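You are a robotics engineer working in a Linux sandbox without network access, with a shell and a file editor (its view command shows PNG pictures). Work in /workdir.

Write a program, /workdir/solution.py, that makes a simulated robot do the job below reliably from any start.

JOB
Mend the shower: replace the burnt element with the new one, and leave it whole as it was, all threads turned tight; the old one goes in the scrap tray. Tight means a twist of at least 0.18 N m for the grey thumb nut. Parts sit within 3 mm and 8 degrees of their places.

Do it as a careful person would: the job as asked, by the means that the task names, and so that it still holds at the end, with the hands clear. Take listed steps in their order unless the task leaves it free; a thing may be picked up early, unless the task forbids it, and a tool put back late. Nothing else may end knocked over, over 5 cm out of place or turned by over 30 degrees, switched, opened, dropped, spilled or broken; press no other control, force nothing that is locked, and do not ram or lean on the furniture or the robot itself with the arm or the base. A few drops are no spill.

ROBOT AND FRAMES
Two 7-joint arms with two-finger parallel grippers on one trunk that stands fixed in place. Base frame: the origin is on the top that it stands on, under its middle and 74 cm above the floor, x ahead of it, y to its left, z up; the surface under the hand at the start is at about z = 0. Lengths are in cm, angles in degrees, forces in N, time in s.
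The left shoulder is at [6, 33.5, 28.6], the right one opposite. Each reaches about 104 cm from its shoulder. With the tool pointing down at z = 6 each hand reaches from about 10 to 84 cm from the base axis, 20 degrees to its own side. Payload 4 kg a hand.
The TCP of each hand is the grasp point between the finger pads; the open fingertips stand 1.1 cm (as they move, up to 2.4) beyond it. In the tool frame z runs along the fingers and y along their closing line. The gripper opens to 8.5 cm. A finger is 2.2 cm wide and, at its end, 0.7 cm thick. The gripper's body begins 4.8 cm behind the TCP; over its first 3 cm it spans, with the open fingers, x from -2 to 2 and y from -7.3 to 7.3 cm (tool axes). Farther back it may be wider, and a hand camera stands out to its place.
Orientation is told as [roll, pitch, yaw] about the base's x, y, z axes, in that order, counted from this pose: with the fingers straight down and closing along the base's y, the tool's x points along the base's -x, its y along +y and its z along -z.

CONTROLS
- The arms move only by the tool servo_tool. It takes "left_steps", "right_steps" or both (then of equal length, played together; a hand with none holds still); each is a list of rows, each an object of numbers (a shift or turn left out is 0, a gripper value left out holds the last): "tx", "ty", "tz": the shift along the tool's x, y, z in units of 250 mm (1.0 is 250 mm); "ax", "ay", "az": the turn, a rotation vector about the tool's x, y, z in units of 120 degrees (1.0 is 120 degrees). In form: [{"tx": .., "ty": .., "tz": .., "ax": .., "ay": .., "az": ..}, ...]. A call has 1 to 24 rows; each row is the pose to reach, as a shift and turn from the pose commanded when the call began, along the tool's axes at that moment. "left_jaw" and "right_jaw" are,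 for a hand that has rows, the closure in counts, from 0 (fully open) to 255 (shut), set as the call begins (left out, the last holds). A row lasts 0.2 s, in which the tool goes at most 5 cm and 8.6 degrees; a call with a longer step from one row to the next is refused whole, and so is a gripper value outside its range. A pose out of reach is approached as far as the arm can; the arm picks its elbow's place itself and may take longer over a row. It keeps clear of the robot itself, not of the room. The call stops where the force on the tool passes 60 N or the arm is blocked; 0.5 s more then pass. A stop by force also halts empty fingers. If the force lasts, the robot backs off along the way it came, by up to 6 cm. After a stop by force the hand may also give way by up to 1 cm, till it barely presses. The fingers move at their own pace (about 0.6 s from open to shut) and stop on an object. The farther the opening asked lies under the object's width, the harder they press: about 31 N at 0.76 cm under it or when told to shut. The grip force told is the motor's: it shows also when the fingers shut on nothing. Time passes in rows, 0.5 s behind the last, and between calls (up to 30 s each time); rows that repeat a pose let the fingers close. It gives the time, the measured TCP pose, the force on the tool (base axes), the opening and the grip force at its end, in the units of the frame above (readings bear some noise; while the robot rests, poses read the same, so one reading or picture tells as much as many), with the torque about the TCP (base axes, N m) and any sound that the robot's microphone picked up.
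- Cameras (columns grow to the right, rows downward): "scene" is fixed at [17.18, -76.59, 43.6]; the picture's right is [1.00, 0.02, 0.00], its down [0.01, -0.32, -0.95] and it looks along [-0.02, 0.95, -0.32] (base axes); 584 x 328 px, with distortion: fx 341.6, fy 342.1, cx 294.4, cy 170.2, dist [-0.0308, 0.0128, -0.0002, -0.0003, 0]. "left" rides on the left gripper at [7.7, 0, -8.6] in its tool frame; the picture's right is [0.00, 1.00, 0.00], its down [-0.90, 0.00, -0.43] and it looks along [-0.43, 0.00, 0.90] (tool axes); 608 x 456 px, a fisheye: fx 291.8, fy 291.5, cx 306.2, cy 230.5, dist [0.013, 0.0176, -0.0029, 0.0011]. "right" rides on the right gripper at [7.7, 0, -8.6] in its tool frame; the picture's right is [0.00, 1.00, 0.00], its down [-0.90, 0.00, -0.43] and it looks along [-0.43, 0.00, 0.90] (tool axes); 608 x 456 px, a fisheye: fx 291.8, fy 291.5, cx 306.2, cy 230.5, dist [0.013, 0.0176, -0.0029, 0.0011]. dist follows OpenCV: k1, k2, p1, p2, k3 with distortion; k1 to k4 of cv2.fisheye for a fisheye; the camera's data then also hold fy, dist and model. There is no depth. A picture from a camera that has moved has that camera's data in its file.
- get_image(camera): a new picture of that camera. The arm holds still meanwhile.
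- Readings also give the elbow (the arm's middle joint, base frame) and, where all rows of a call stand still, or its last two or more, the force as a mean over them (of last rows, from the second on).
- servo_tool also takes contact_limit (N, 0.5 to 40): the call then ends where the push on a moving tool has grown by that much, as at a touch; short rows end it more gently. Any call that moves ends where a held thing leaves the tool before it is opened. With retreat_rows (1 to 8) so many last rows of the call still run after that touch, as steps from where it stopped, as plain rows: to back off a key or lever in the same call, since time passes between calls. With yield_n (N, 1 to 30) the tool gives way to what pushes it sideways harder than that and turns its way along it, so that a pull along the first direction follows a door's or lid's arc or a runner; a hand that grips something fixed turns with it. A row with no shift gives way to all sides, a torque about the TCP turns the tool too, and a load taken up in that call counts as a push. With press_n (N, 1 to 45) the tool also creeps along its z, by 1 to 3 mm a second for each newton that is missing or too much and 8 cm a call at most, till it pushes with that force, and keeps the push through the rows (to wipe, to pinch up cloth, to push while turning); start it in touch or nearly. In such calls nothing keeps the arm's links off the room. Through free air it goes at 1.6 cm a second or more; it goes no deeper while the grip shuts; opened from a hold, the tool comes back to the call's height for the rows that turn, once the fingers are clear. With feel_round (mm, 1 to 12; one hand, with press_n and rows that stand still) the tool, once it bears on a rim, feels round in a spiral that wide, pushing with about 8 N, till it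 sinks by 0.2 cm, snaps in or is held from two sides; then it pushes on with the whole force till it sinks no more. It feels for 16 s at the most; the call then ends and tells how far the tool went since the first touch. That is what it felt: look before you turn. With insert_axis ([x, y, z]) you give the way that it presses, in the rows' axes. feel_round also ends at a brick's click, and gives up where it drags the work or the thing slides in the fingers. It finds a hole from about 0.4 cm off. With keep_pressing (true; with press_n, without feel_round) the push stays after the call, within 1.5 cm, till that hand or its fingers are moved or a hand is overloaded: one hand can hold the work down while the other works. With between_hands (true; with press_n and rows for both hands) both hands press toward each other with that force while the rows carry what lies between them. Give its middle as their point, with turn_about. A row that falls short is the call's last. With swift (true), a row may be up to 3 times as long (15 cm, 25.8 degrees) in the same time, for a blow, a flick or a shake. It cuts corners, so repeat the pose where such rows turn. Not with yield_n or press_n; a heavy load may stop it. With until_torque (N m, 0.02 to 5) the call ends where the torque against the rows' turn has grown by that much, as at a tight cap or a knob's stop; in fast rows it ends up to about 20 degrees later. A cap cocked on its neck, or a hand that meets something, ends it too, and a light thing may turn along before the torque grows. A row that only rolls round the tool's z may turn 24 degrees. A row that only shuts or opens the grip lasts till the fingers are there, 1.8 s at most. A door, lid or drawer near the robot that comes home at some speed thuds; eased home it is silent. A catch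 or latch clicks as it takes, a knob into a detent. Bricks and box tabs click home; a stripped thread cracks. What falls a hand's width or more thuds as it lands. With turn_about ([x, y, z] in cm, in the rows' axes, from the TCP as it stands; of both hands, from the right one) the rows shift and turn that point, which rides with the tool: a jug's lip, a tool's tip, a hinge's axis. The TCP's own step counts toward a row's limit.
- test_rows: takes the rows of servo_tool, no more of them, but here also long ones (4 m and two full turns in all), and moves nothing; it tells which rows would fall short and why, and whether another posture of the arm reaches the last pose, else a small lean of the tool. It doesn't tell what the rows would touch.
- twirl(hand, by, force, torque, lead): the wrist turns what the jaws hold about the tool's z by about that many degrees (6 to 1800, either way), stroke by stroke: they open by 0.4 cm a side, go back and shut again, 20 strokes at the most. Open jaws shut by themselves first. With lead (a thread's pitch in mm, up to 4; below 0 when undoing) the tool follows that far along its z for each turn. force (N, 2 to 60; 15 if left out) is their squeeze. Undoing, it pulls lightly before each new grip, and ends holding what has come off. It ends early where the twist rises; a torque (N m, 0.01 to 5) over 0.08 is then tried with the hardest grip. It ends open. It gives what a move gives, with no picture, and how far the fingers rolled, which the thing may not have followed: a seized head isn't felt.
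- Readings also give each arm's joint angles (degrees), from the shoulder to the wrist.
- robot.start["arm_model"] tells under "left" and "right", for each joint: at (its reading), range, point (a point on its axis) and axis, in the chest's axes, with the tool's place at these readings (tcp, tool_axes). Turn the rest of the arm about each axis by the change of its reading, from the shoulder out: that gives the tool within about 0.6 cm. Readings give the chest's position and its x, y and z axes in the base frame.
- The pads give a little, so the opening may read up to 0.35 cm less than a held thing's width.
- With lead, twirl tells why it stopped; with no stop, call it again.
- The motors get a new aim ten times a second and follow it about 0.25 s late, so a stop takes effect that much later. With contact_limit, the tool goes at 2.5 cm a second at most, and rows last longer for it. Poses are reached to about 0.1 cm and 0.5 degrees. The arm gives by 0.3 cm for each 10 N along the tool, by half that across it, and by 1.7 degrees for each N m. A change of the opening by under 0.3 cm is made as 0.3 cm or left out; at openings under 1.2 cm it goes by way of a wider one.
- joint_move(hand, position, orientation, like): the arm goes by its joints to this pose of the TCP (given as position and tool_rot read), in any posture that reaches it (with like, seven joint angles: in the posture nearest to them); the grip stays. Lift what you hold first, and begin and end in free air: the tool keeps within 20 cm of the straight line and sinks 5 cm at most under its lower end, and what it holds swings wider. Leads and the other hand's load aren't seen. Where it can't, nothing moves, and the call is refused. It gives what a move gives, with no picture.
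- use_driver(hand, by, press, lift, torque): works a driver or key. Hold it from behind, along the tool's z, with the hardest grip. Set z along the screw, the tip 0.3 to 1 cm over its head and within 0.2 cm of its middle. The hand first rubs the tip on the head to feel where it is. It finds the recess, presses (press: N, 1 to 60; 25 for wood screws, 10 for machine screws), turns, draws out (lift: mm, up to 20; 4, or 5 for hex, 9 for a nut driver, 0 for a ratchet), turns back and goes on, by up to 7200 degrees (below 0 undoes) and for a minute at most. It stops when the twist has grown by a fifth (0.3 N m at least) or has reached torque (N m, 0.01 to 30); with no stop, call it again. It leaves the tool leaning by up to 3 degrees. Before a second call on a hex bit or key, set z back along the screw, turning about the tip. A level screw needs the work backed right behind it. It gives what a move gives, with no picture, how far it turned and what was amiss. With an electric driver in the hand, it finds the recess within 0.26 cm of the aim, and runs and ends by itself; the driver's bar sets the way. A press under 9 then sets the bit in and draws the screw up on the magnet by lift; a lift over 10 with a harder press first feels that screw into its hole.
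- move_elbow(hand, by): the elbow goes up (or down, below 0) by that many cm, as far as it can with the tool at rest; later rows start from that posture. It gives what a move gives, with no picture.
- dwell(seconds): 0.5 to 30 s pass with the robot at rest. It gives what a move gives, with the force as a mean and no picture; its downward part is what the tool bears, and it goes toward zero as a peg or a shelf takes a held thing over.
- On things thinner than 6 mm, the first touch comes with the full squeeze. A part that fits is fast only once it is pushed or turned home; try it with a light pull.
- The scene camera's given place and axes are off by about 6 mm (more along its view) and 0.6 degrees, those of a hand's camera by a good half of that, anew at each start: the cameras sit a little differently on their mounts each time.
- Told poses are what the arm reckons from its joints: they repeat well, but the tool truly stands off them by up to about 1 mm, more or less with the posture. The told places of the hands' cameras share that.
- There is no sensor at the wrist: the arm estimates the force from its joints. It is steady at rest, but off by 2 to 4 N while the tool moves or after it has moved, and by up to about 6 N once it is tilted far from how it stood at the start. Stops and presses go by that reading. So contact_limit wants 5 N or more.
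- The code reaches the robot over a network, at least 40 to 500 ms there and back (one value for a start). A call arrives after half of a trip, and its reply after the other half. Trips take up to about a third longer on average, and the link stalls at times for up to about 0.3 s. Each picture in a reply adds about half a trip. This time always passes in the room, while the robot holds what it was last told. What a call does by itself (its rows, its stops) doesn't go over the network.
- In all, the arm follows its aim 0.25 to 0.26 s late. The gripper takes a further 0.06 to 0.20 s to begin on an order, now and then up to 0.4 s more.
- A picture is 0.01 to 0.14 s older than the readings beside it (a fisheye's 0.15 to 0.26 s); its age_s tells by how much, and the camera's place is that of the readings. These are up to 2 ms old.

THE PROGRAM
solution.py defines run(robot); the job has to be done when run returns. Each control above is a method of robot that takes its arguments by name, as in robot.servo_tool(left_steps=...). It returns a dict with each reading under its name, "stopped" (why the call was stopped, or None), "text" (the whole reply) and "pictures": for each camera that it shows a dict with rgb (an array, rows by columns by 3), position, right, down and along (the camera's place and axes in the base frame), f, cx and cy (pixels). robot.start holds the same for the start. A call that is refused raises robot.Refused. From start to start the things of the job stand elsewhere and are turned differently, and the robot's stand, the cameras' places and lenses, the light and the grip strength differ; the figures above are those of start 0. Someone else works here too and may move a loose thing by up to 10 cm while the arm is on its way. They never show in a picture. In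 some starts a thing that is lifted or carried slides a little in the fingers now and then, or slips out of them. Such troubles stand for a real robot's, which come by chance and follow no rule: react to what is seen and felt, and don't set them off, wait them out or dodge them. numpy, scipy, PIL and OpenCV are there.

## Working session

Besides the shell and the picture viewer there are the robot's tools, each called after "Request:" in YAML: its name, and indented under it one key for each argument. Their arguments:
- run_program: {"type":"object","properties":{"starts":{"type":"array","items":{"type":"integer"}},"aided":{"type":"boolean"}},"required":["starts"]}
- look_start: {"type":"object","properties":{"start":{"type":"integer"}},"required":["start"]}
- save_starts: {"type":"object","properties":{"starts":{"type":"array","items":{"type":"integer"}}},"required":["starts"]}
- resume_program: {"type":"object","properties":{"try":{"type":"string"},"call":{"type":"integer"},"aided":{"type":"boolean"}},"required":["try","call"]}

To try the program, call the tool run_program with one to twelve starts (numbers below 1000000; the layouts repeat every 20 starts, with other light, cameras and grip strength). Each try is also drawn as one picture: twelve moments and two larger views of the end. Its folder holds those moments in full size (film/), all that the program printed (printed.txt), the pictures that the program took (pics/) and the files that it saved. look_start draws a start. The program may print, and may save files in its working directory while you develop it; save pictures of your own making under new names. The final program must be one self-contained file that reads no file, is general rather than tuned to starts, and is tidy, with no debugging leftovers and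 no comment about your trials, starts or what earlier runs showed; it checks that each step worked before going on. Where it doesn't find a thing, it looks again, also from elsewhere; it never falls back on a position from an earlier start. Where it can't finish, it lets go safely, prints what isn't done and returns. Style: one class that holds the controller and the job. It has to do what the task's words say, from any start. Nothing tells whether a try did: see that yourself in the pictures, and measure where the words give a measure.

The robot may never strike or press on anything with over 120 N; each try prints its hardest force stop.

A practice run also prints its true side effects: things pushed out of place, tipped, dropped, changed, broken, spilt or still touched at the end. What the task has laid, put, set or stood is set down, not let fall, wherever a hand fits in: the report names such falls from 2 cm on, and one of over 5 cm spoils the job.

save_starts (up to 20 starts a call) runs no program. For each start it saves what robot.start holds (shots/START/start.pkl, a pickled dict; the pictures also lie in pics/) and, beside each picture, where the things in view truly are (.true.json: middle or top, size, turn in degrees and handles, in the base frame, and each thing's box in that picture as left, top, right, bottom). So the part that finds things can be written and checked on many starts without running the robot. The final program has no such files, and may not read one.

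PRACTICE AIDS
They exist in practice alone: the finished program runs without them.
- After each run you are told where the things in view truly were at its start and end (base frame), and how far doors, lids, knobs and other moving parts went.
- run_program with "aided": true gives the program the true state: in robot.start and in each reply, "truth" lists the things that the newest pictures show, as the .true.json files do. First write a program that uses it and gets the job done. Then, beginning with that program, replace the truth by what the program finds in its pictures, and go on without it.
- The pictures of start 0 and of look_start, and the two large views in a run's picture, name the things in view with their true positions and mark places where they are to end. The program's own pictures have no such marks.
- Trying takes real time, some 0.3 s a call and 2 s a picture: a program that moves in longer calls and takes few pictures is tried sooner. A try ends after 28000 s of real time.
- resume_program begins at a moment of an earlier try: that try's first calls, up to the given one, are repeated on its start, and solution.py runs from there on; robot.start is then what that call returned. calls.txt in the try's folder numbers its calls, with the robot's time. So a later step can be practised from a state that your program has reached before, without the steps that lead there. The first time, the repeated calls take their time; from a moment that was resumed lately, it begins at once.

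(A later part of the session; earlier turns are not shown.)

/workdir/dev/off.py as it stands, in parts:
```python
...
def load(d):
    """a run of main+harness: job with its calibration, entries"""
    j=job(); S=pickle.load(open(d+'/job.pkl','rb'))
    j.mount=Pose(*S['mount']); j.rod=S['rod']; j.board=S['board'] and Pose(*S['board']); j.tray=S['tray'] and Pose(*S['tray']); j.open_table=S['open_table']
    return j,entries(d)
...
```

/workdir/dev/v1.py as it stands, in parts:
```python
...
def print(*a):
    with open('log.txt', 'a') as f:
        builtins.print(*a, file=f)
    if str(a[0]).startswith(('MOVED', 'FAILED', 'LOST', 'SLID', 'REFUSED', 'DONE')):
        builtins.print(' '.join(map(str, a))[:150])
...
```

```bash
cd /workdir && sed -n 400,780p dev/main.py
```

```text
                cost += self.strain(goal) + np.interp(room, [-3, 0, 1, 3], [45, 5, 2, 0])
                heapq.heappush(queue, (cost, index, 'route'))
        raise RuntimeError('a place is out of reach')

    def hop(self, start, goal):
        """Stops between two poses, at the lowest height at which hand and load pass everything."""
        blocks, gap = self.obstacles(), self.state['right_finger_gap']
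        wanted = min(2.0, self.clearance([self.above(pose, 40) for pose in (start, goal)], gap, blocks))
        for z in np.arange(min(start.p[2], goal.p[2]), 40):
            way = [self.above(pose, max(z, pose.p[2])) for pose in (start, goal)]
            poses = way[:1] + self.path(*way, step=2.0)
            room = self.clearance(poses, gap, blocks[blocks[:, 7] < 40])
            if self.load:
                shape = placed(self.load.hold, lathe(self.load.part.profile))
                room = min(room, self.distance(np.concatenate([placed(pose, shape) for pose in poses]), blocks).min())
            if room >= wanted:
                break
        return [stop for stop, end in zip(way, (start, goal)) if z > end.p[2] + 0.3] + [goal]

    def route(self, goal, *beyond):
        """Stops on a way that the arm can go: straight, or with the hand's turn made over the shower; else None."""
        self.straighten()
        start = self.tool()
        hubs = [self.rolled([*self.rod, 30], np.clip(self.posture(pose)[6], -140, 140)) for pose in (start, goal)]
        for via in ([], hubs):
            stops = [stop for leg in zip([start] + via, via + [goal]) for stop in self.hop(*leg)]
            if self.passable([*stops, *beyond]):
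                return stops
        return None

    def travel(self, goal):
        for stop in self.route(goal) or self.hop(self.tool(), goal):
            self.move(stop)

    # The camera

    def look(self):
        self.call('dwell', seconds=0.5)
        rgb = self.robot.get_image(camera='right')['pictures']['right']['rgb'].astype(np.float32)
        view = View(self.tool(), rgb, np.zeros(rgb.shape[:2], bool))
        tips = self.project(view, placed(view.tool, fingertips(self.state['right_finger_gap'])))
        v, u = np.indices(view.clear.shape)
        between_fingers = (u > tips[2, 0] + 3) & (u < tips[3, 0] - 3) & (v < self.centre[1] + 0.5 * self.focal[1])
        in_lens = np.hypot(u - self.centre[0], v - self.centre[1]) < 1.14 * self.focal[0]
        clear = in_lens & (between_fingers | (v < tips[0, 1] - 4))
        if self.load:
            clear &= ~self.covered(view, placed(self.held(), lathe(self.load.part.profile)))
        return view._replace(clear=clear)

    def project(self, view, points):
        camera = compose(view.tool, self.mount)
        seen = (points - camera.p) @ camera.R
        off_axis = np.hypot(seen[..., 0], seen[..., 1]) + 1e-9
        angle = np.arctan2(off_axis, seen[..., 2])
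        return seen[..., :2] * (angle * np.polyval(self.distortion, angle ** 2) / off_axis)[..., None] * self.focal + self.centre

    def on_level(self, camera, pixels, z):
        """Where the rays through these pixels meet the level z."""
        flat = (pixels - self.centre) / self.focal
        bent, angles = np.hypot(*flat.T) + 1e-9, np.linspace(0, 1.5, 300)
        angle = np.interp(bent, angles * np.polyval(self.distortion, angles ** 2), angles)
        rays = np.column_stack([flat * (np.sin(angle) / bent)[:, None], np.cos(angle)]) @ camera.R.T
        return camera.p[:2] + rays[:, :2] * (z - camera.p[2]) / rays[:, 2:]

    def covered(self, view, body):
        """The pixels that a convex body covers."""
        outline = cv2.convexHull(self.project(view, body).astype(np.int32))
        return cv2.fillConvexPoly(np.zeros(view.clear.shape, np.uint8), outline, 1) > 0

    def colour_map(self, view, colour):
        """How well each pixel fits a colour, from 0 to 1, judged against the green table; 0.5 where it is hidden."""
        light = np.log(cv2.GaussianBlur(view.rgb, (0, 0), 0.8) + 8)
        tint = light[..., ::2] - light[..., 1:2]
        green = view.clear & (tint.mean(2) < -0.1) & (tint.max(2) < 0.02)
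        usual = np.median(tint[green], 0)
        red, blue = np.moveaxis((tint - usual) / -usual.mean() - 1, 2, 0)  # -1 on the table, 0 on anything white
        bright = light[..., 1] - np.median(light[..., 1][green])
        table = ramp(np.maximum(red, blue), -0.15, -0.45)
        wood = ramp(np.minimum(red, -blue - 0.6), 0.2, 0.5)
        if self.board:
            wood *= self.covered(view, placed(self.board, cuboid(np.add(BOARD, [2, 2, 0]))))
        vivid = np.maximum(ramp(blue - red, 1.5, 2.5), ramp(red, 2.5, 3.5))
        plain = (1 - table) * (1 - wood) * (1 - vivid)
        maps = {'table': table, 'wood': wood + plain / 2, 'plain': plain, 'red': ramp(red, 2.5, 3.5), 'blue': vivid,
                'white': (1 - vivid) * ramp(bright, -0.1, 0.15), 'dark': (1 - table) * ramp(bright, -0.1, -0.4),
                'grey': plain * ramp(bright, 0.35, 0.1) * ramp(np.hypot(red, blue), 2.0, 1.2)}
        return np.where(view.clear, maps[colour], 0.5).astype(np.float32)

    def outline_score(self, view, colours, bodies, margin):
        """For each convex body, how much better the colour fits just inside its outline than just outside."""
        ways = circle(24)[:, :2]
        corners = self.project(view, bodies)
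        centres = corners.mean(1, keepdims=True)
        extent = ((corners - centres) @ ways.T).max(1)
        reach = (extent[:, None] / np.maximum(ways @ ways.T, 1e-3)).min(2)
        rings = np.array([0.65, 1 - margin, 1 + margin, 1.25])
        values = read(colours, centres[:, None] + (rings[:, None] * reach[:, None])[..., None] * ways)
        return values.mean(2) @ [0.5, 0.5, -0.5, -0.5]

    def search(self, views, colour, shape, spots, level, axes=(np.eye(3),)):
        """The score and pose of a shape that rests at one of the spots, turned as one of the axes, or nearly so.

        level gives the height of the ground at spots. The two views that show the shape best count.
        """
        maps = [self.colour_map(view, colour) for view in views]
        size = np.ptp(shape[:, 0])
        for margin, step, angle in ((0.15, size / 12, 5.0), (0.08, size / 40, 2.0), (0.05, 0, 0)):
            found = []
            for R in axes:
                body = shape @ R.T
                origins = np.column_stack([spots, level(spots)]) - [*body.mean(0)[:2], body[:, 2].min()]
                scores = [self.outline_score(view, colours, origins[:, None] + body, margin) for view, colours in zip(views, maps)]
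                scores = np.sort(scores, 0)[-2:].mean(0)
                found.append((scores.max(), spots[scores.argmax()], Pose(origins[scores.argmax()], R)))
            score, spot, pose = max(found, key=itemgetter(0))
            spots = spot + step * patch(3, 1)
            axes = [turn('z', k * angle) @ pose.R for k in (range(-2, 3) if len(axes) > 1 else [0])]
        return score, pose

    def free_spots(self, part, centre=None, reach=None):
        """Spots at which a part could be lying: on the whole table, or within reach of a centre."""
        step = part.profile[0][0] / 2
        spots = grid(np.arange(-6, 68, step), np.arange(-62, 62, step)) if centre is None else centre[:2] + patch(reach, step)
        points = np.column_stack([spots, self.ground(spots) + 1])
        blocks = self.obstacles(part)
        taken = (beside(points, blocks) < 0.3) & (blocks[:, 6] < points[:, 2:]) & (blocks[:, 7] > points[:, 2:])
        return spots[~taken.any(1) & (self.beside_unknown(spots) > 0)]

    def on_face(self, view, part, pose, points):
        """Colours at points that are given from the middle of a part's top face."""
        return read(np.sqrt(view.rgb), self.project(view, placed(pose, points + height(part) * UP)))

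    def face_scores(self, view, part, pose, shifts, width):
        """For each shift of a part, how sharply the edges of its top face show where they should."""
        edges = np.array([[(radius + side * width) * circle(48) for radius in part.circles] for side in (-1, 1)])
        colours = self.on_face(view, part, pose, (shifts @ pose.R)[:, None, None, None] + edges)
        return np.sqrt(np.linalg.norm(colours[:, 0] - colours[:, 1], axis=-1)).mean((1, 2))

    def fit_face(self, view, part, pose, plane=np.eye(3)[:2], reach=0.7):
        """The score and pose of a part, shifted within a plane to where its top face is seen."""
        for half, step, width in ((reach, 0.07, 0.08), (0.08, 0.016, 0.05)):
            shifts = patch(half, step) @ plane
            scores = self.face_scores(view, part, pose, shifts, width)
            pose = shifted(pose, shifts[scores.argmax()])
        return scores.max(), pose

    def shows_hole(self, view, part, pose):
        inner, outer = self.on_face(view, part, pose, np.array([0.17 * circle(12), 0.68 * circle(12)])).mean(2)
        return np.percentile(inner, 70) < 0.8 * np.percentile(outer, 20)

    def tabs(self, view, pose):
        """The pose of an element, turned to point at one of the three brass tabs on its top; None if they don't show."""
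        red, _, blue = self.on_face(view, NEW, pose, np.array([radius * circle(360) for radius in (1.15, 1.3, 1.45)])).T
        yellow = (red - blue).mean(1) / 25
        sides = [np.roll(yellow, way * 8) - np.roll(yellow, way * 17) for way in (-1, 1)]
        scores = np.sqrt(np.maximum(sides, 0)).mean(0).reshape(3, 120)
        yaw = scores.sum(0).argmax()
        return Pose(pose.p, pose.R @ turn('z', wrap(yaw, 120))) if np.median(scores[:, yaw]) > 0.15 else None

    def sight(self, view, part, pose):
        """The exact pose of a standing part, if the view shows it close to this one."""
        score, pose = self.fit_face(view, part, pose)
        return pose if score > 0.95 and (part is RING or self.shows_hole(view, part, pose) != (part is NUT)) else None

    # Finding things

    def scan(self, stations):
        self.rise(38)
        views = []
        for x, y, yaw in stations:
            self.move(self.above(Pose(np.array([x, y, 0.0]), pointing(yaw)), 39))
            views.append(self.look())
        return views

    def survey(self):
        self.swing('left', Pose(self.shoulders['left'] + [11, 29, 11], pointing(180)))
        self.rise(38)
        self.swing('right', Pose(np.array([*STATIONS[0][0][:2], 39.0]), pointing(STATIONS[0][0][2])))
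        views = []
        for stations in STATIONS:
            views += self.scan(stations)
            close = self.find_shower(views)
            if close and self.find_loose_things(views + close):
                return self.map_table(views + close)
        raise RuntimeError('the shower, the tray or the new element is not to be seen')

    def find_shower(self, views):
        """Find the shower and look at it from all round; gives those views if they bear it out."""
        spots = grid(np.arange(8, 56, 1.5), np.arange(-40, 40, 1.5))
        score, shower = self.search(views, 'plain', lathe(SHOWER), spots, lambda at: np.full(len(at), SHOWER_FOOT))
        if score < 0.4:
            return None
        face, close = np.array([*shower.p[:2], ROSE_FACE]), []
        for roll, lean, *offset in ((120, 0, 5, 0, 13), (60, 0, 4, 5, 12), (0, 0, 7, 0, 13), (-60, 0, 4, -5, 12),
                                    (-120, 0, 3, 0, 9), (-60, -15, 2, 0, 11), (0, 12, 5, 0, 13), (0, 0, 0, 0, 7)):
            pose = self.rolled(face, roll, lean)
            pose = shifted(pose, -pose.R @ offset)
            if not close:
                self.move(self.above(pose, 38))
            self.move(pose)
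            close.append(self.look())
        return close if self.calibrate(close, face[:2]) else None

    def calibrate(self, views, guess):
        """Fit the camera's mount and the rod's place to the circles of jets on the rose."""
        sightings = []
        for view in views:
            pixels = dark_dots(view.rgb)
            points = self.on_level(compose(view.tool, self.mount), pixels, ROSE_FACE)
            near = np.linalg.norm(points - guess, axis=1) < 7
            misses = abs(np.linalg.norm(points[near] - guess - patch(2, 0.05)[:, None], axis=2)[..., None] - JET_RINGS)
            misses = misses[np.exp(-(misses.min(2) / 0.08) ** 2).sum(1).argmax()]
            jets = misses.min(1) < 0.17
            if jets.sum() > 30:
                sightings.append((view.tool, pixels[near][jets], JET_RINGS[misses.argmin(1)[jets]]))
        if len(sightings) < 5:
            return False

        def mount(x):
            return compose(self.mount, Pose(x[2:5], Rotation.from_rotvec(x[5:], degrees=True).as_matrix()))

        def errors(x):
            return np.concatenate([np.linalg.norm(self.on_level(compose(tool, mount(x)), pixels, ROSE_FACE) - x[:2], axis=1) - radii
                                   for tool, pixels, radii in sightings] + [0.05 * x[2:]])

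        fit = least_squares(errors, np.r_[guess, np.zeros(6)], loss='soft_l1', f_scale=0.04)
        if np.median(abs(fit.fun)) > 0.05:
            return False
        self.rod, self.mount = fit.x[:2], mount(fit.x)
        return True

    def find_loose_things(self, views):
        """Find the shower's board, the tray and the new element."""
        boards = [standing(self.rod, 0, yaw) for yaw in range(0, 180, 3)]
        bodies = np.array([placed(board, cuboid(BOARD)) for board in boards])
        self.board = boards[sum(self.outline_score(view, self.colour_map(view, 'wood'), bodies, 0.04) for view in views).argmax()]
        if not self.find_tray(views, grid(np.arange(0, 62, 2.0), np.arange(-56, 56, 2.0))):
            return False
        score, self.places[NEW] = self.search(views, NEW.colour, lathe(NEW.profile), self.free_spots(NEW), self.ground)
        return score > 0.45

    def find_tray(self, views, spots):
        spots = spots[np.linalg.norm(spots - self.rod, axis=1) > 12]
        turns = [turn('z', yaw) for yaw in range(0, 180, 15)]
        score, tray = self.search(views, 'plain', cuboid(TRAY), spots, lambda at: np.zeros(len(at)), turns)
        if score > 0.5:
            self.tray = tray
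        return score > 0.5

    def map_table(self, views):
        """Whatever no view shows as bare table, and no known thing explains, counts as a tall obstacle."""
        cells = np.column_stack([grid(np.arange(80.0), np.arange(-70.0, 70)), np.zeros(80 * 140)])
        bare = np.max([read(self.colour_map(view, 'table'), self.project(view, cells)) for view in views], 0) > 0.6
        known = beside(cells, self.obstacles()).min(1) < 2.5
        unknown = binary_opening((~bare & ~known & (cells[:, 0] > 8)).reshape(80, 140), np.ones((3, 3)))
        self.open_table = distance_transform_edt(~unknown) - distance_transform_edt(unknown) - 0.5

    def look_round(self, point):
        """Views of a point from three sides."""
        views = []
        for side in (-80, 0, 80):
            options = []
            for roll, lean, ahead, aside, back in product(range(-150, 151, 10), (0, 20, -20), (0, 6), (0, -7, 7), (14, 19, 24, 30)):
                cost = abs(roll - side) / 20 + abs(lean) / 10 + ahead / 6 + abs(aside) / 5 + back / 8
                pose = self.rolled(point, roll, lean)
                options.append((cost, shifted(pose, -pose.R @ [ahead, aside, back])))
            self.travel(self.choose(options, self.state['right_finger_gap'])[1])
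            views.append(self.look())
        return views

    def seek(self, part):
        """Find out where a loose part is and which way up: first round its last place, then all over the table."""
        last = self.places.pop(part)
        shape, centre, finds = lathe(part.profile), middle(part, last), [(0.45, None)]
        axes = [np.eye(3)] + [turn('yz', [90, yaw]) for yaw in range(0, 180, 45) if part is not ROSE]
        if part in (OLD, NEW) and np.linalg.norm(centre[:2] - self.rod) < 10:
            finds.append(self.leaning_in_bowl(part))
        for stations in (None, *STATIONS):
            if any(certainty > 0.55 for certainty, _ in finds):
                break
            views = self.scan(stations) if stations else self.look_round(centre)
            spots = self.free_spots(part) if stations else self.free_spots(part, centre, 16)
            score, pose = self.search(views, part.colour, shape, spots, self.ground, axes)
            rough = middle(part, pose)
            if score > 0.35:
                if stations or np.linalg.norm((rough - centre)[:2]) > 3:
                    views = self.look_round(rough)
                finds.append(self.which_way_up(views, part, rough, last))
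        pose = max(finds, key=itemgetter(0))[1]
        if not pose:
            raise RuntimeError('the %s is nowhere to be seen' % part.name)
        self.places[part] = pose
        self.unsure.discard(part)

    def which_way_up(self, views, part, rough, last):
        """The certainty and pose of a part that stands, stands on its head or lies near the rough place."""
        shape, spots = lathe(part.profile), rough[:2] + patch(2.0, 0.5)
        on_end, pose = self.search(views, part.colour, shape, spots, self.ground, [turn('z', yaw_of(last.R))])
        on_side, lying = self.search(views, part.colour, shape, spots, self.ground,
                                     [turn('yz', [90, yaw]) for yaw in range(0, 360, 20)])
        faces = [(view, self.fit_face(view, part, pose, reach=1.0)[1]) for view in views]
        holed = [(view, face) for view, face in faces if self.shows_hole(view, part, face)]
        inverted = compose(pose, Pose(height(part) * UP, turn('x', 180)))
        if part is NUT and on_end > max(on_side - 0.05, 0.45):
            return 1.0, inverted if sum(self.shows_hole(view, part, pose) for view in views) > 1 else pose
        if part is NEW and len(holed) > 1:
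            return 1.0, next(filter(None, (self.tabs(view, face) for view, face in holed)), inverted)
        if part in (ROSE, CHAMBER, OLD) and len(holed) > 1:
            return 1.0, holed[0][1]
        if part is RING and on_end > on_side:
            return on_end, pose
        if part is not CHAMBER and lying.R[:, 2] @ last.R[:, 2] < 0:  # both ends look alike from above
            lying = compose(lying, Pose(height(part) * UP, turn('y', 180)))
        return on_side * (part is not ROSE), lying

    def look_at_rod(self):
        self.travel(self.rolled([*self.rod, OVER_ROD]))
        return self.look()

    def leaning_in_bowl(self, part):
        """The certainty and pose of an element that has fallen into the open bowl and leans on its rim."""
        view = self.look_at_rod()
        leaning = Pose(np.array([2.9, 0, 8.4]), turn('y', 35))
        poses = [compose(standing(self.rod, 0, yaw), leaning) for yaw in range(0, 360, 15)]
        score, pose = max((self.fit_face(view, part, pose, reach=1.0) for pose in poses), key=itemgetter(0))
        return float(score > 1.2 and self.shows_hole(view, part, pose)), pose

    def standing_proud(self, part):
        """How far a part on the rod stands above its seat; None if it isn't there."""
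        view, lifts = self.look_at_rod(), np.arange(-0.4, 1.3, 0.04)
        scores = self.face_scores(view, part, standing(self.rod, part.seat), lifts[:, None] * UP, 0.09)
        near_half = circle(24)[circle(24) @ view.tool.R[:, 0] > 0]
        face = np.mean(part.circles) * near_half + [*self.rod, part.seat + height(part) + lifts[scores.argmax()]]
        there = scores.max() > 1.25 and read(self.colour_map(view, part.face), self.project(view, face)).mean() > 0.65
        return lifts[scores.argmax()] if there else None

    def find_contacts(self):
        """See how the three contacts in the bare seat are turned."""
        seat = self.tabs(self.look_at_rod(), standing(self.rod, CHAMBER.seat - height(NEW)))
        if not seat:
            raise RuntimeError('the contacts are not to be seen')
        self.contacts = yaw_of(seat.R)

    # Handling

    def held(self):
        return compose(self.tool(), self.load.hold)

    def take_hold(self, part, pose, lean=0.0):
        self.load = Load(part, compose(inverse(self.tool()), pose), lean)

    def check_hold(self):
        """Look how the held part lies in the fingers: it may have slid along or across them, or turned."""
        view, pose, (part, _, lean) = self.look(), self.held(), self.load
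        if upright(pose):
            _, y, z = self.tool().R.T
            along, across = (self.fit_face(view, part, pose, np.array([way, y]), 1.0) for way in (z, np.cross(y, UP)))
            score, pose = across if across[0] > along[0] + 0.12 else along
            if score > 0.95:
                self.take_hold(part, part is NEW and self.tabs(view, pose) or pose, lean)

    def grip_options(self, part, pose):
        """Ways to grip a loose part, as (cost, tool pose, lean); those that set it right cost least."""
        all_round, axis = range(0, 360, 15), pose.R[:, 2]
        if upright(pose):
            targets = [(0, pose.p + (part.grip - 1.2) * UP, 1.2)]
            ways = [(abs(lean) / 8 + (lean < 0) + 2 * (part is NUT and lean != 0), yaw, lean)
                    for yaw in all_round for lean in (0, -6, 6, -12, 12, -20, 20, -28, 28)]
        else:
            lying, across = abs(axis[2]) < 0.9, np.cross(axis, UP)
            targets = [(2 * abs(u) + abs(v) + back / 2, middle(part, pose) + u * height(part) * axis + v * across, back)
                       for u, v, back in product((0, -0.25, 0.25), (0, -0.6, 0.6), (0.4, 1.4)) if lying or u == v == 0]
            yaws = (bearing(-axis), bearing(axis)) if lying else all_round
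            ways = [(6 * (part is not OLD) + abs(lean) / 8, yaw, lean) for yaw in yaws for lean in (0, -12, 12, -24, 24)]
            if part is not OLD:
                ways += [(0, yaw, TIP_BACK) for yaw in (yaws[:1] if lying else yaws)]
        floor, options = placed(pose, lathe(part.profile))[:, 2].min(), []
        for (cost, yaw, lean), (extra, target, back) in product(ways, targets):
            grip = drawn_back(Pose(target, pointing(yaw, lean)), back)
            too_low = floor + 0.25 - placed(grip, fingertips(part.width))[:, 2].min()
            options.append((cost + extra, drawn_back(grip, max(too_low, 0) / np.cos(np.radians(lean))), lean))
```

```bash
cd /workdir && sed -n 780,1140p dev/main.py
```

```text
            options.append((cost + extra, drawn_back(grip, max(too_low, 0) / np.cos(np.radians(lean))), lean))
        return options

    def home_in(self, part, grip):
        """Follow a standing part with the camera on the way in; gives the grip, or None if the part isn't there."""
        for distance, limit in ((12, 1.0), (4, 0.4)):
            self.move(drawn_back(grip, distance))
            seen = self.sight(self.look(), part, self.places[part])
            if not seen or np.linalg.norm(seen.p - self.places[part].p) > limit:
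                return None
            grip, self.places[part] = shifted(grip, seen.p - self.places[part].p), seen
        return grip

    def close_on(self, part, grip, lean):
        """Go the last bit and shut the fingers; if they land on something, rake the part into the open instead."""
        pose = self.places[part]
        self.move(drawn_back(grip, 3.5))
        if self.follow(self.path(self.tool(), grip, 0.5), contact_limit=9):
            ways = 3 * circle(12)
            away = ways[self.distance(middle(part, pose) + ways, self.obstacles(part)).argmax()]
            self.move(drawn_back(self.tool(), 0.4))
            self.follow(self.path(self.tool(), shifted(self.tool(), away), 0.5), contact_limit=9)
            return False
        self.jaws(0)
        if not self.grips(part):
            self.jaws(part.width + PLAY)
            return False
        centred = shifted(pose, grip.R[:, 1] * ((grip.p - middle(part, pose)) @ grip.R[:, 1]))
        score, seen = self.fit_face(self.look(), part, pose)
        self.take_hold(part, seen if upright(pose) and score > 0.95 else centred, lean)
        del self.places[part]
        return True

    def pick(self, part, by_feel):
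        """Grip a loose part and lift it; False if it isn't as it was seen last."""
        pose, blocks, options = self.places[part], self.obstacles(part), []
        top, by_sight = pose.p + height(part) * UP, upright(pose) and not by_feel
        for cost, grip, lean in self.grip_options(part, pose):
            sight_line = top + np.linspace(0.2, 0.8, 7)[:, None] * (compose(drawn_back(grip, 4), self.mount).p - top)
            hidden = by_sight and self.distance(sight_line, blocks).min() < 0.8
            options.append((cost + 3 * hidden + 3 * by_feel * self.chance.random(), grip, lean))
        _, grip, lean = self.choose(options, part.width + PLAY, part)
        self.jaws(part.width + PLAY)
        self.travel(drawn_back(grip, 12))
        exact = self.home_in(part, grip) if by_sight else grip
        if not (exact and self.close_on(part, exact, lean)):
            self.move(drawn_back(grip, 12))
            return False
        self.move(drawn_back(exact, 3))
        self.check_hold()
        self.move(drawn_back(exact, 12))
        return True

    def fetch(self, part):
        """Take up a loose part, the right way up; one that has fallen over or stands askew is set right first."""
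        misses = 0
        for _ in range(14):
            if part in self.unsure:
                self.seek(part)
            by_feel = misses > 1
            if not self.pick(part, by_feel):
                self.unsure.add(part)
                misses += 1
            elif part is OLD or upright(self.held()) and not by_feel and (part is not NUT or self.load.lean == 0):
                return
            else:
                self.park(part)
                misses = 0
        raise RuntimeError('the %s cannot be taken up' % part.name)

    def can_right(self, part, pose, blocks):
        """Whether there is reach and room for the grip with which a lying part is set on its foot."""
        grip = Pose(middle(part, pose), pointing(bearing(-pose.R[:, 2]), TIP_BACK))
        way = [drawn_back(grip, distance) for distance in (0, 5, 10, 15)]
        return all(map(self.reaches, way)) and self.clearance(way, part.width + PLAY, blocks) > 2

    def set_down(self, spots, leans, play):
        """Set the load down at one of the spots (cost, xy) and let go; False if the way down is not free."""
        part, hold, gripped_at = self.load
        shape = np.concatenate([placed(hold, lathe(part.profile)), fingertips(part.width)])
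        levels, blocks, options = self.ground(np.array([spot for _, spot in spots])), self.obstacles(), []
        for yaw, lean in grid(np.arange(0, 360, 15), leans):
            R = pointing(yaw, lean)
            offset = [*(R @ middle(part, hold))[:2], (shape @ R.T)[:, 2].min()]
            for (cost, spot), level in zip(spots, levels):
                goal = Pose(np.array([*spot, level]) - offset, R)
                after = compose(goal, hold)
                stuck = part is not OLD and not upright(after) and not self.can_right(part, after, blocks)
                options.append((cost + abs(lean - leans[0]) / 8 + 20 * stuck, goal))
        goal = self.choose(options, part.width + play)[1]
        stands = upright(compose(goal, hold)) and gripped_at != TIP_BACK
        doubt = 0.7 if stands else 1.7
        self.travel(shifted(goal, 4 * UP))
        self.check_hold()
        slid = self.tool().R @ (self.load.hold.p - hold.p)
        self.move(shifted(goal, (doubt + 0.5) * UP - slid))
        self.lower(doubt + 1.5, 6)
        pose = self.held()
        if self.tool().p[2] + slid[2] - goal.p[2] > doubt:
            self.spoilt.append(pose.p[:2])
            self.move(shifted(goal, 6 * UP))
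            return False
        self.release(play)
        self.places[part] = shifted(pose, (self.ground(pose.p[None])[0] - placed(pose, lathe(part.profile))[:, 2].min()) * UP)
        self.move(drawn_back(self.tool(), 10))
        seen = stands and self.sight(self.look(), part, self.places[part])
        if seen:
            self.places[part] = seen
        else:
            self.seek(part)
        return True

    def parking_spots(self, part):
        """Spots (cost, xy) in easy reach, best with room all round and no tall thing on the way from the shower."""
        spots = grid(np.arange(9, 66, 1.5), np.arange(-50, 50, 1.5))
        blocks = self.obstacles()
        gaps = beside(spots, blocks)
        tall = np.minimum(gaps[:, blocks[:, 7] > 10].min(1), self.beside_unknown(spots))
        room = np.minimum(gaps.min(1), tall) - max(part.profile[0][0], 4)
        way = np.min([self.beside_unknown(self.rod + share * (spots - self.rod)) for share in (0.25, 0.5, 0.75)], 0)
        reach = np.linalg.norm(spots - self.shoulders['right'][:2], axis=1)
        costs = np.linalg.norm(spots - self.rod, axis=1) / 20 - np.minimum(room, 6) - (np.minimum(tall, 14) + np.minimum(way, 10)) / 2
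        if not upright(self.held()):  # turning it needs a long arm, well clear of the trunk
            costs += 15 * (ramp(reach, 42, 36) + ramp(spots[:, 0], 24, 14))
        usable = (room > 0.5) & (reach > 33) & (reach < 64)
        for spot in self.spoilt:
            usable &= np.linalg.norm(spots - spot, axis=1) > 6
        chosen = []
        while usable.any():
            best = np.where(usable, costs, np.inf).argmin()
            chosen.append((costs[best], spots[best]))
            usable &= np.linalg.norm(spots - spots[best], axis=1) > 4
        if not chosen:
            raise RuntimeError('there is no room on the table for the ' + part.name)
        return chosen

    def park(self, part):
        """Set the held part on the table; one that was gripped to be turned gets its quarter turn."""
        lean = TIP_OVER if self.load.lean == TIP_BACK else self.load.lean
        if not any(self.set_down(self.parking_spots(part), [lean], PLAY) for _ in range(3)):
            raise RuntimeError('the %s cannot be set down' % part.name)
        if lean != TIP_OVER and not upright(self.places[part]):  # if it can't be turned here, try elsewhere
            self.spoilt.append(self.places[part].p[:2])
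        return True

    def scrap(self, part):
        """Set the burnt element in the tray, and see that it is there."""
        for _ in range(3):
            before = self.tray.p
            if not self.find_tray(self.look_round(before + 4 * UP), before[:2] + patch(14, 2)):
                self.find_tray(self.scan(STATIONS[0]), grid(np.arange(0, 62, 2.0), np.arange(-56, 56, 2.0)))
            elif np.linalg.norm(self.tray.p - before) < 1.5:
                break
        spots = [(np.hypot(*offset) / 10, placed(self.tray, np.r_[offset, 0])[:2]) for offset in grid((0, -3, 3), (0, -1.5, 1.5))]
        leans = self.load.lean + np.array([0, -8, 8, -16, 16, -24, 24])
        if not self.set_down(spots, leans, 1.0):
            raise RuntimeError('something is in the way in the tray')
        return self.in_tray(part)

    def in_tray(self, part):
        return (abs(placed(inverse(self.tray), middle(part, self.places[part]))[:2]) < np.array(TRAY[:2]) / 2).all()

    # Work on the rod

    def take_off(self, part):
        """Grip a part on the rod, unscrewing it if it is the nut, and lift it clear."""
        pose = standing(self.rod, part.seat)
        grip = self.rolled(pose.p + part.grip * UP, -90 if part is NUT else 0)
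        self.jaws(part.width + PLAY)
        self.travel(self.above(grip, max(grip.p[2] + 2.5, 21)))
        self.settle(shifted(grip, 2.5 * UP))
        if self.follow(self.path(self.tool(), grip, 0.5), contact_limit=9):
            raise RuntimeError('something is in the way of the ' + part.name)
        if part is NUT:
            self.unscrew(grip)
            pose = shifted(pose, (self.tool().p[2] - grip.p[2]) * UP)
        else:
            self.jaws(0)
        self.stack.remove(part)
        if part is CHAMBER and RING in self.stack:  # it rides on the chamber
            self.stack.remove(RING)
        if not self.grips(part):
            raise InterruptedError
        self.take_hold(part, pose)
        lift = ROD_TIP + 2.0 - pose.p[2]
        self.move(Pose(self.tool().p + UP, turn('z', -15 * (part is NUT)) @ self.tool().R), step=0.4)
        self.move(Pose(self.tool().p + (lift - 1) * UP, turn('z', -75 * (part is NUT)) @ self.tool().R), step=1.5)
        self.check_hold()

    def unscrew(self, grip):
        for _ in range(7):
            if 'come off' in self.call('twirl', hand='right', by=-720, force=40, lead=-PITCH_MM):
                return
            self.move(self.above(grip, min(self.tool().p[2], grip.p[2] + ROD_TIP - NUT.seat)))
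        raise RuntimeError('the thumb nut does not come off')

    def thread_on(self, part):
        """Bring the held part's hole over the rod and feel it on; if it misses, try close around."""
        if part is NEW:
            yaws = [(0, self.contacts + 120 * k) for k in range(3)]
        else:
            yaws = [(0 if part is NUT else abs(wrap(yaw)) / 10, yaw) for yaw in range(0, 360, 10)]
        options = [(cost, compose(standing(self.rod, part.touch, yaw), inverse(self.load.hold)), yaw) for cost, yaw in yaws]
        if part is NUT:  # leave the wrist room for a first long stroke
            options = [(abs(self.posture(pose)[6] - 90) / 10, pose, yaw) for _, pose, yaw in options]
        yaw = self.choose(options, part.width)[2]

        def aim(z, offset=(0, 0)):
            return compose(standing(self.rod + offset, z, yaw), inverse(self.load.hold))

        self.travel(aim(ROD_TIP + 2.5))
        self.check_hold()
        for offset in np.concatenate([[(0, 0)], 0.13 * circle(6)[:, :2], 0.26 * circle(10)[:, :2], 0.39 * circle(14)[:, :2]]):
            self.settle(aim(part.touch + 0.7, offset))
            if not self.lower(2.2, 8, step=0.25):
                return
            self.check_hold()
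            if part.touch - self.held().p[2] > {NUT: 0.27, RING: 0.5}.get(part, 0.9):
                return
        self.move(aim(ROD_TIP + 2.5))
        raise RuntimeError('the %s does not go on the rod' % part.name)

    def sink_to(self, z):
        """Lower the held part till its foot is at z or it meets its seat."""
        for _ in range(4):
            if self.held().p[2] > z + 0.9:
                self.lower(self.held().p[2] - z, 10, step=0.5)

    def push_home(self, part):
        self.sink_to(part.seat - 0.6)
        self.release()
        return True

    def plug_in(self):
        """Push the new element on with its tabs over the contacts, and let go; tells whether it clicked there."""
        self.sink_to(NEW.seat + 1.2)
        self.check_hold()
        for _ in range(3):
            (x, y, z), axes = self.held()
            above_seat = Pose(np.array([x, y, max(z, NEW.seat + 1.2)]), turn('z', wrap(self.contacts - yaw_of(axes), 120)) @ axes)
            self.move(compose(above_seat, inverse(self.load.hold)), step=0.4)
            self.sounds = ''
            for force in (26, 32, 38):
                if 'snap' not in self.sounds:
                    self.lower(2.2, force, step=0.25)
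            self.check_hold()
            if abs(wrap(yaw_of(self.held().R) - self.contacts, 120)) < 4:
                break
        self.release()
        return 'snap' in self.sounds

    def screw_tight(self):
        """Run the nut down, then prove it with a harder grip and twist; tells whether it stood that."""
        grip, self.load = Pose(np.array([*self.rod, 0.0]), self.tool().R), None
        for _ in range(7):
            stopped = self.call('twirl', hand='right', by=540, force=20, lead=PITCH_MM, torque=0.2)
            self.move(self.above(grip, max(self.tool().p[2], NUT.seat + NUT.grip)))
            if stopped and 'torque' in self.call('twirl', hand='right', by=120, force=40, lead=PITCH_MM, torque=0.3):
                return True
        return False

    def fit(self, part):
        """Put the held part in its place on the rod; tells whether it sits there as it should."""
        self.thread_on(part)
        home = self.screw_tight() if part is NUT else self.plug_in() if part is NEW else self.push_home(part)
        self.rise(OVER_ROD)
        proud = self.standing_proud(part)
        if proud is None:
            raise InterruptedError
        self.stack.append(part)
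        return home and proud < 0.4

    def fit_ring(self):
        """The ring comes back on the chamber; it is fitted by itself only if it has fallen off."""
        proud = self.standing_proud(RING)
        if proud is None:
            self.places[RING] = self.dropped.get(CHAMBER, standing(self.rod))
            self.unsure.add(RING)
        else:
            self.stack.append(RING)
        if proud is None or proud > 0.4:
            self.carry(RING, self.fit)

    def recover(self, part):
        """Find a part that has left the fingers: it has slid back down the rod, or it lies somewhere below."""
        self.load, below = None, self.tool().p[:2]
        self.jaws(part.width + PLAY)
        self.rise(OVER_ROD)
        if np.linalg.norm(below - self.rod) < 4 and self.standing_proud(part) is not None:
            self.stack.append(part)
        else:
            self.places[part] = self.dropped[part] = standing(below)
            self.seek(part)

    def carry(self, part, deliver):
        """Take a part from wherever it is and deliver it, again if that fails or the part slips."""
        for _ in range(6):
            try:
                if part in self.stack:
                    self.take_off(part)
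                else:
                    self.fetch(part)
                if deliver(part):
                    return
            except InterruptedError:
                self.recover(part)
        raise RuntimeError('the %s could not be brought to its place' % part.name)

    def discard(self):
        """The burnt element is set down in the tray; if it slips in there and can't be taken up again, it stays."""
        try:
            self.carry(OLD, self.scrap)
        except RuntimeError:
            if OLD not in self.places or not self.in_tray(OLD):
                raise

    # The job

    def withdraw(self):
        """Put down what is still held and take the hand clear."""
        try:
            if self.load:
                self.rise(ROD_TIP + 2.5 + self.load.part.grip)
                self.park(self.load.part)
        except (RuntimeError, InterruptedError, self.robot.Refused):
            if self.load and self.grips(self.load.part):
                self.lower(self.tool().p[2], 6, step=0.5)
            self.load = None
        self.jaws(max(self.state['right_finger_gap'], 7.0))
        self.rise(36)

    def run(self):
        steps = [('find the shower and its things', self.survey)]
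        steps += [('take off the ' + part.name, partial(self.carry, part, self.park)) for part in (NUT, ROSE, CHAMBER)]
        steps += [('put the burnt element in the scrap tray', self.discard), ('find the contacts', self.find_contacts)]
        steps += [('fit the ' + part.name, self.fit_ring if part is RING else partial(self.carry, part, self.fit))
                  for part in (NEW, CHAMBER, RING, ROSE, NUT)]
        try:
            while steps:
                steps[0][1]()
                del steps[0]
            print('The shower is mended.')
        except (RuntimeError, self.robot.Refused) as error:
            print('Stopped, as %s. Not done: %s.' % (error, '; '.join(name for name, _ in steps)))
        try:
            self.withdraw()
        except (RuntimeError, InterruptedError, self.robot.Refused) as error:
            print('The hand is not clear, as %s.' % error)


def run(robot):
    ShowerRepair(robot).run()
```

```bash
cd /workdir && cat dev/harness.py && cat dev/build.sh && cat dev/ev.sh && cat dev/inj1.py && head -50 runs/026_start106/log.txt
```

```text
# ---- development harness (not part of the final program) ----
import pickle, traceback, time as _time
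TN={NUT:'grey thumb nut',ROSE:'shower rose',RING:'red sealing ring',CHAMBER:'blue heating chamber',OLD:'burnt element',NEW:'new element'}
np.set_printoptions(precision=2, suppress=True, linewidth=200)
_LOG=open('log.txt','w')
def fmt(x):
    if isinstance(x,Part): return x.name
    if isinstance(x,Pose): return 'P(%s yaw %.0f up %.2f)'%(x.p,yaw_of(x.R),x.R[2,2])
    if isinstance(x,View): return 'view'
    if isinstance(x,(float,np.floating)): return '%.2f'%x
    if isinstance(x,(tuple,list)): return '('+','.join(map(fmt,x))+')' if len(x)<5 else '[%d]'%len(x)
    if isinstance(x,np.ndarray): return str(x) if x.size<5 else 'arr%d'%len(x)
    if callable(x): return x.__name__
    return str(x)
class Spy:
    def __init__(s,robot):
        s.r=robot; s.start=robot.start; s.Refused=robot.Refused; s.T={}; s.n=0; s.pics=[]; s.clock=0; s.job=None; s.first=True
        s.note(robot.start)
    def note(s,reply):
        for t in reply.get('truth') or []: s.T[t['name']]=t
    def __getattr__(s,name):
        f=getattr(s.r,name)
        def g(**k):
            s.n+=1
            r=f(**k); s.note(r); s.clock=r.get('clock',s.clock)
            if name=='get_image':
                c={a:b for a,b in r['pictures']['right'].items() if a!='rgb'}
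                s.pics.append(dict(tag='/'.join(s.job.trail),cam=c,truth=r.get('truth'),state={a:b for a,b in s.job.state.items() if a not in('pictures','truth')},load=s.job.load and (s.job.load.part.name,tuple(s.job.load.hold)),n=s.n))
            elif name=='test_rows':
                if 'short' in r['text'] or s.first: s.job.say('  ? test',len(k['right_steps']),r['text'][:260]); s.first=False
            elif r.get('stopped') or r.get('heard') or name in('twirl','move_elbow') or 'short' in r.get('text',''):
                s.job.say('  !',name,{a:b for a,b in k.items() if 'steps' not in a},'->',r.get('stopped'),r.get('heard'),r['right_position'],'gap',r['right_finger_gap'],'F',r['right_ft_force'],'J7',r['right_joint angles'][6], r['text'][:200] if 'short' in r.get('text','') else '')
            return r
        return g
class Logged(ShowerRepair):
    trail=[]
    def say(s,*a): print('%4d %3d %6.1f'%(s.robot.n,len(s.robot.pics),s.robot.clock),' '*len(s.trail),*map(fmt,a),file=_LOG,flush=True)
    def err(s,part,pose):
        t=s.robot.T.get(TN[part])
        if not t or pose is None: return ''
        return 'err %s true yaw %s tilt %s'%(middle(part,pose)-[*t['centre'][:2],np.mean(t['foot_top_z'])],t['yaw'],t['tilt'])
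def _wrap(name,after=None,quiet=False):
    f=getattr(ShowerRepair,name)
    def g(s,*a,**k):
        if not quiet: s.say(name,*a)
        s.trail=s.trail+[name+(' '+a[0].name if a and isinstance(a[0],Part) else '')]
        try: r=f(s,*a,**k)
        except BaseException as e:
            s.trail=s.trail[:-1]; s.say(name,'RAISED',repr(e)); raise
        s.trail=s.trail[:-1]
        s.say(name,*(a[1:2] if quiet else ()),'=>',r,after(s,r,*a) if after else '')
        return r
    g.__name__=name
    setattr(Logged,name,g)
for _n in 'survey take_off fetch pick park scrap thread_on push_home plug_in screw_tight fit fit_ring recover unscrew withdraw look_round scan'.split(): _wrap(_n)
_wrap('set_down',lambda s,r,*a:'')
_wrap('seek',lambda s,r,p:fmt(s.places[p])+s.err(p,s.places[p]))
_wrap('sight',lambda s,r,v,p,q:s.err(p,r or q),True)
_wrap('search',None,True); _wrap('tabs',None,True); _wrap('which_way_up',None,True); _wrap('standing_proud'); _wrap('leaning_in_bowl',lambda s,r,p:s.err(p,r[1])); _wrap('fit_face',None,True)
_wrap('home_in',None,True); _wrap('close_on',None,True); _wrap('lower',lambda s,r,*a:'z %.2f'%s.tool().p[2]+(' foot %.2f'%s.held().p[2] if s.load else ''),True)
_wrap('check_hold',lambda s,r:'hold %s '%s.load.hold.p+fmt(s.held())+s.err(s.load.part,s.held()),True)
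_wrap('take_hold',lambda s,r,*a:'hold %s '%s.load.hold.p+s.err(s.load.part,s.held()),True)
_wrap('calibrate',lambda s,r,*a:'rod %s true %s'%(s.rod,s.robot.T.get('shower rose',{}).get('centre')),True)
_wrap('find_tray',lambda s,r,*a:'%s true %s'%(fmt(s.tray),[s.robot.T.get('scrap',{}).get(k) for k in('top','yaw')]),True)
_wrap('find_contacts',lambda s,r:s.contacts,True)
def _choose(s,options,gap,but=None):
    r=ShowerRepair.choose(s,options,gap,but)
    s.say('choose',r[0],r[1],*r[2:],'room %.1f'%s.clearance([drawn_back(r[1],d) for d in (0,4,8,12)],gap,s.obstacles(but)),'J7 %.0f'%s.posture(r[1])[6]); return r
Logged.choose=_choose
#INJECT
def run(robot):
    spy=Spy(robot); job=spy.job=Logged(spy)
    try: job.run()
    except Exception: traceback.print_exc(file=_LOG); print(traceback.format_exc()[-600:])
    job.say('end')
    pickle.dump(spy.pics,open('log.pkl','wb'))
    pickle.dump(dict(mount=tuple(job.mount),rod=job.rod,board=job.board and tuple(job.board),tray=job.tray and tuple(job.tray),open_table=job.open_table),open('job.pkl','wb'))
#!/bin/bash
# build.sh [inject-file]: solution.py = main + harness
cd /workdir; python3 - "$@" <<'P'
import sys
h=open('dev/harness.py').read()
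if len(sys.argv)>1: h=h.replace('#INJECT',open(sys.argv[1]).read())
open('solution.py','w').write(open('dev/main.py').read()+h)
P
python3 -c "import ast;ast.parse(open('/workdir/solution.py').read())"
for d in "$@"; do echo "== $d"; grep -e INJECT -e "left the tool" -e "pick => False" -e "RAISED Run" -e "recover =>" -e "seek =>" -e "move_elbow" -e "? test" -e "! servo.*short" -e "set_down => False" -e "fit => False" -e Traceback $d/log.txt | cut -c1-170 | sed -e 's/   */ /g' | awk '{k=$4$5; if(++c[k]<=7) print}'; done
import random
CHANCES={('thumb nut','off'):1.0,('thumb nut','fit'):1.0,('new element','fit'):1.0,('burnt element','off'):0.5,('chamber','off'):0.2,('chamber','fit'):0.2}
def _follow(s,poses,**o):
    if not hasattr(s,'rng'):
        s.rng=random.Random(repr(s.robot.start['pictures']['right']['position'])+repr(s.robot.start['pictures']['right']['rgb'].sum())); s.plan={}; s.run_len=0
    if s.load and s.trail and not o:
        part=s.load.part; key=(part.name,'fit' if s.contacts is not None else 'off')
        if key not in s.plan:
            s.plan[key]=s.rng.uniform(4,40) if s.rng.random()<CHANCES.get(key,0) else None; s.run_len=0
        if s.plan[key] is not None:
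            d=s.run_len+np.cumsum(np.linalg.norm(np.diff([s.tool().p]+[p.p for p in poses],axis=0),axis=1))
            if d[-1]>s.plan[key]:
                i=int(np.argmax(d>s.plan[key])); s.plan[key]=None
                if i: ShowerRepair.follow(s,poses[:i])
                s.load=None
                s.say('INJECTED DROP',part,s.tool())
                ShowerRepair.follow(s,poses[i:i+3],right_jaw=int(255*(1-(part.width+0.8)/8.5)))
                s.call('dwell',seconds=0.5)
                raise InterruptedError
            s.run_len=d[-1]
    return ShowerRepair.follow(s,poses,**o)
Logged.follow=_follow
   0   0    0.0  survey
   2   0    8.6   scan ((24,-2,0),(32,-30,180),(28,18,210))
  12   3   26.9   scan => (view,view,view) 
  12   3   26.9   search plain => (0.75,P([26.32 -5.18  5.  ] yaw -0 up 1.00)) 
  37  11   70.2   calibrate [26.32 -5.18] => True rod [26.52 -4.98] true [26.5, -5.0, 12.4]
  37  11   70.2    search plain => (0.82,P([ 22.   -26.92   0.  ] yaw 77 up 1.00)) 
  37  11   70.2   find_tray arr1736 => True P([ 22.   -26.92   0.  ] yaw 77 up 1.00) true [[21.7, -26.8, 0.4], -103.0]
  37  11   70.2   search plain => (0.81,P([31.15  9.98  0.  ] yaw -0 up 1.00)) 
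  37  11   70.2  survey => None 
  37  11   70.2  take_off thumb nut
  39  11   76.3     ? test 4 every row is in reach
  47  11   90.0   unscrew P([26.52 -4.98 18.2 ] yaw 144 up -1.00)
  48  11  158.5      ! twirl {'hand': 'right', 'by': -720, 'force': 40, 'lead': -1.25} -> None None (26.52,-4.98,18.52) gap 5.04 F (0.10,0.80,-1.00) J7 63.40 
  51  11  227.0      ! twirl {'hand': 'right', 'by': -720, 'force': 40, 'lead': -1.25} -> None None (26.48,-4.98,18.83) gap 5.07 F (-0.10,0.00,-0.30) J7 67.80 
  54  11  295.7      ! twirl {'hand': 'right', 'by': -720, 'force': 40, 'lead': -1.25} -> None None (26.53,-4.98,19.11) gap 5.04 F (-0.80,-0.70,0.60) J7 69.60 
  57  11  314.8      ! twirl {'hand': 'right', 'by': -720, 'force': 40, 'lead': -1.25} -> it has come off its thread and is still held None (26.51,-5.03,19.67) gap 3.36 F (-0.60,-0.30,0.20) J7 168.40 
  57  11  314.8   unscrew => None 
  57  11  314.8   take_hold P([26.52 -4.98 17.07] yaw -0 up 1.00) => None hold [-0.05 -0.01  2.6 ] err [0.02 0.02 0.17] true yaw -136.0 tilt 0
  61  12  320.9    fit_face thumb nut => (1.95,P([26.56 -4.97 18.67] yaw -90 up 1.00)) 
  61  12  320.9    fit_face thumb nut => (1.85,P([26.4  -4.99 18.86] yaw -90 up 1.00)) 
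  61  12  320.9    take_hold P([26.56 -4.97 18.67] yaw -90 up 1.00) => None hold [-0.05  0.04  2.79] err [ 0.06  0.03 -0.03] true yaw 134.0 tilt 0
  61  12  320.9   check_hold => None hold [-0.05  0.04  2.79] P([26.56 -4.97 18.67] yaw -90 up 1.00)err [ 0.06  0.03 -0.03] true yaw 134.0 tilt 0
  61  12  320.9  take_off => None 
  61  12  320.9  park thumb nut
  61  12  320.9   set_down [72] (0.00) 1.80
  62  12  324.4      ! move_elbow {'hand': 'right', 'by': 25} -> None None (26.52,-5.01,21.46) gap 3.36 F (-0.10,0.70,-1.30) J7 126.10 
  63  12  324.4    choose -16.96 P([19.48 14.56  2.79] yaw -105 up -1.00) room 5.2 J7 1
  66  12  328.9    INJECTED DROP thumb nut P([23.99  2.19 21.8 ] yaw -36 up -1.00)
  67  12  330.3      ! servo_tool {'right_jaw': 132} -> None thud, thud (22.50,6.07,21.81) gap 4.17 F (0.10,-0.90,0.70) J7 53.20 
  68  12  331.7   set_down RAISED InterruptedError()
  68  12  331.7  park RAISED InterruptedError()
  68  12  331.7  recover thumb nut
  70  12  334.3   seek thumb nut
  70  12  334.3    look_round [22.49  6.08  0.95]
  71  12  334.3     choose 2.38 P([22.49  6.08 19.95] yaw 167 up -1.00) room 4.6 J7 -80
  76  13  341.4     choose 1.75 P([22.49  6.08 14.95] yaw -113 up -1.00) room 2.6 J7 -0
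  81  14  347.4     choose 1.75 P([22.49  6.08 14.95] yaw -33 up -1.00) room 2.8 J7 80
  85  15  353.5    look_round => (view,view,view) 
  85  15  353.5    search grey => (0.19,P([ 25.12 -11.73  15.9 ] yaw 91 up 0.00)) 
  85  15  353.5    scan ((24,-2,0),(32,-30,180),(28,18,210))
  96  18  374.9    scan => (view,view,view) 
  96  18  374.9    search grey => (0.61,P([12.74 25.53  1.7 ] yaw 149 up 0.00)) 
  96  18  374.9    look_round [11.92 26.02  1.7 ]
  97  18  374.9     choose 3.15 P([12.45 19.04 15.7 ] yaw -176 up -1.00) room 2.5 J7 -79
 102  19  382.4     choose 3.15 P([18.89 25.33 15.7 ] yaw -96 up -1.00) room 2.4 J7 7
 107  20  391.3       ! move_elbow {'hand': 'right', 'by': 25} -> None None (18.92,25.31,15.73) gap 5.15 F (-0.50,0.60,0.60) J7 4.30 
 108  20  391.3       ? test 2 right hand would fall short: row 1, 2 (row 1: the arm would meet the other arm; short by 11.6 cm and 57.0 degrees; another posture of the arm reaches the last pose)
 109  20  391.3     choose 3.15 P([10.03 19.28 15.7 ] yaw -16 up -1.00) room 2.1 J7 79
 110  20  391.3       ? test 1 right hand would fall short: row 1 (row 1: the arm would meet the other arm; short by 9.0 cm and 67.0 degrees; another posture of the arm reaches the last pose)
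 116  21  404.3    look_round => (view,view,view) 
```

```bash
cd /workdir && python3 - <<'P'
import pickle,glob,collections,numpy as np
W={'thumb nut':3.3,'rose':3.15,'chamber':5.35,'burnt element':3.75,'new element':3.75,'sealing ring':4.0}
d=collections.defaultdict(list)
for f in sorted(glob.glob('runs/02[2-6]_start*/log.pkl')):
    for p in pickle.load(open(f,'rb')):
        if p['load']:
            d[p['load'][0]].append((round(p['state']['right_finger_gap']-W[p['load'][0]],2),f.split('/')[1],p['n']))
for k,v in d.items():
    a=np.array([x[0] for x in v]); print(k,len(a),np.percentile(a,[0,1,10,50,90,99,100]))
    print('   ',sorted(v)[-8:]); print('   ',sorted(v)[:6])
P
```

```text
thumb nut 411 [-0.04 -0.04 -0.02  0.03  0.1   0.26  0.3 ]
    [(0.23, '026_start110', 156), (0.23, '026_start110', 162), (0.26, '026_start100', 209), (0.26, '026_start100', 217), (0.26, '026_start109', 1047), (0.3, '025_start102', 553), (0.3, '025_start102', 559), (0.3, '026_start109', 1039)]
    [(-0.04, '023_start75', 58), (-0.04, '024_start75', 58), (-0.04, '024_start75', 657), (-0.04, '024_start75', 665), (-0.04, '024_start75', 689), (-0.04, '024_start75', 696)]
rose 157 [-0.07 -0.07  0.    0.02  0.05  0.06  0.06]
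    [(0.05, '026_start105', 151), (0.05, '026_start105', 390), (0.05, '026_start105', 446), (0.05, '026_start105', 453), (0.06, '025_start99', 123), (0.06, '025_start99', 129), (0.06, '025_start99', 695), (0.06, '025_start99', 702)]
    [(-0.07, '026_start98', 227), (-0.07, '026_start98', 434), (-0.07, '026_start98', 442), (-0.04, '025_start80', 141), (-0.03, '022_start78', 333), (-0.03, '022_start78', 340)]
chamber 182 [-0.08   -0.0719 -0.059  -0.02    0.05    0.06    0.06  ]
    [(0.05, '025_start99', 655), (0.05, '025_start99', 662), (0.05, '026_start106', 226), (0.05, '026_start106', 233), (0.06, '023_start75', 281), (0.06, '023_start75', 292), (0.06, '023_start86', 163), (0.06, '024_start86', 172)]
    [(-0.08, '025_start93', 379), (-0.08, '025_start93', 386), (-0.07, '023_start79', 199), (-0.07, '023_start79', 205), (-0.07, '023_start87', 151), (-0.07, '023_start87', 157)]
burnt element 232 [-0.2  -0.2  -0.07  0.01  0.05  0.07  0.2 ]
    [(0.06, '025_start99', 404), (0.07, '023_start85', 199), (0.07, '023_start85', 206), (0.07, '023_start85', 211), (0.07, '023_start85', 216), (0.07, '023_start85', 221), (0.2, '026_start106', 304), (0.2, '026_start106', 315)]
    [(-0.2, '024_start75', 359), (-0.2, '024_start75', 366), (-0.2, '024_start75', 371), (-0.2, '024_start75', 376), (-0.2, '024_start75', 381), (-0.08, '022_start84', 279)]
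new element 293 [-0.12 -0.12 -0.08 -0.03  0.05  0.06  0.06]
    [(0.06, '025_start99', 630), (0.06, '026_start107', 260), (0.06, '026_start110', 513), (0.06, '026_start110', 523), (0.06, '026_start110', 660), (0.06, '026_start110', 667), (0.06, '026_start110', 673), (0.06, '026_start110', 677)]
    [(-0.12, '024_start92', 423), (-0.12, '024_start92', 429), (-0.12, '024_start92', 460), (-0.12, '024_start92', 466), (-0.12, '024_start92', 497), (-0.12, '024_start92', 503)]
```

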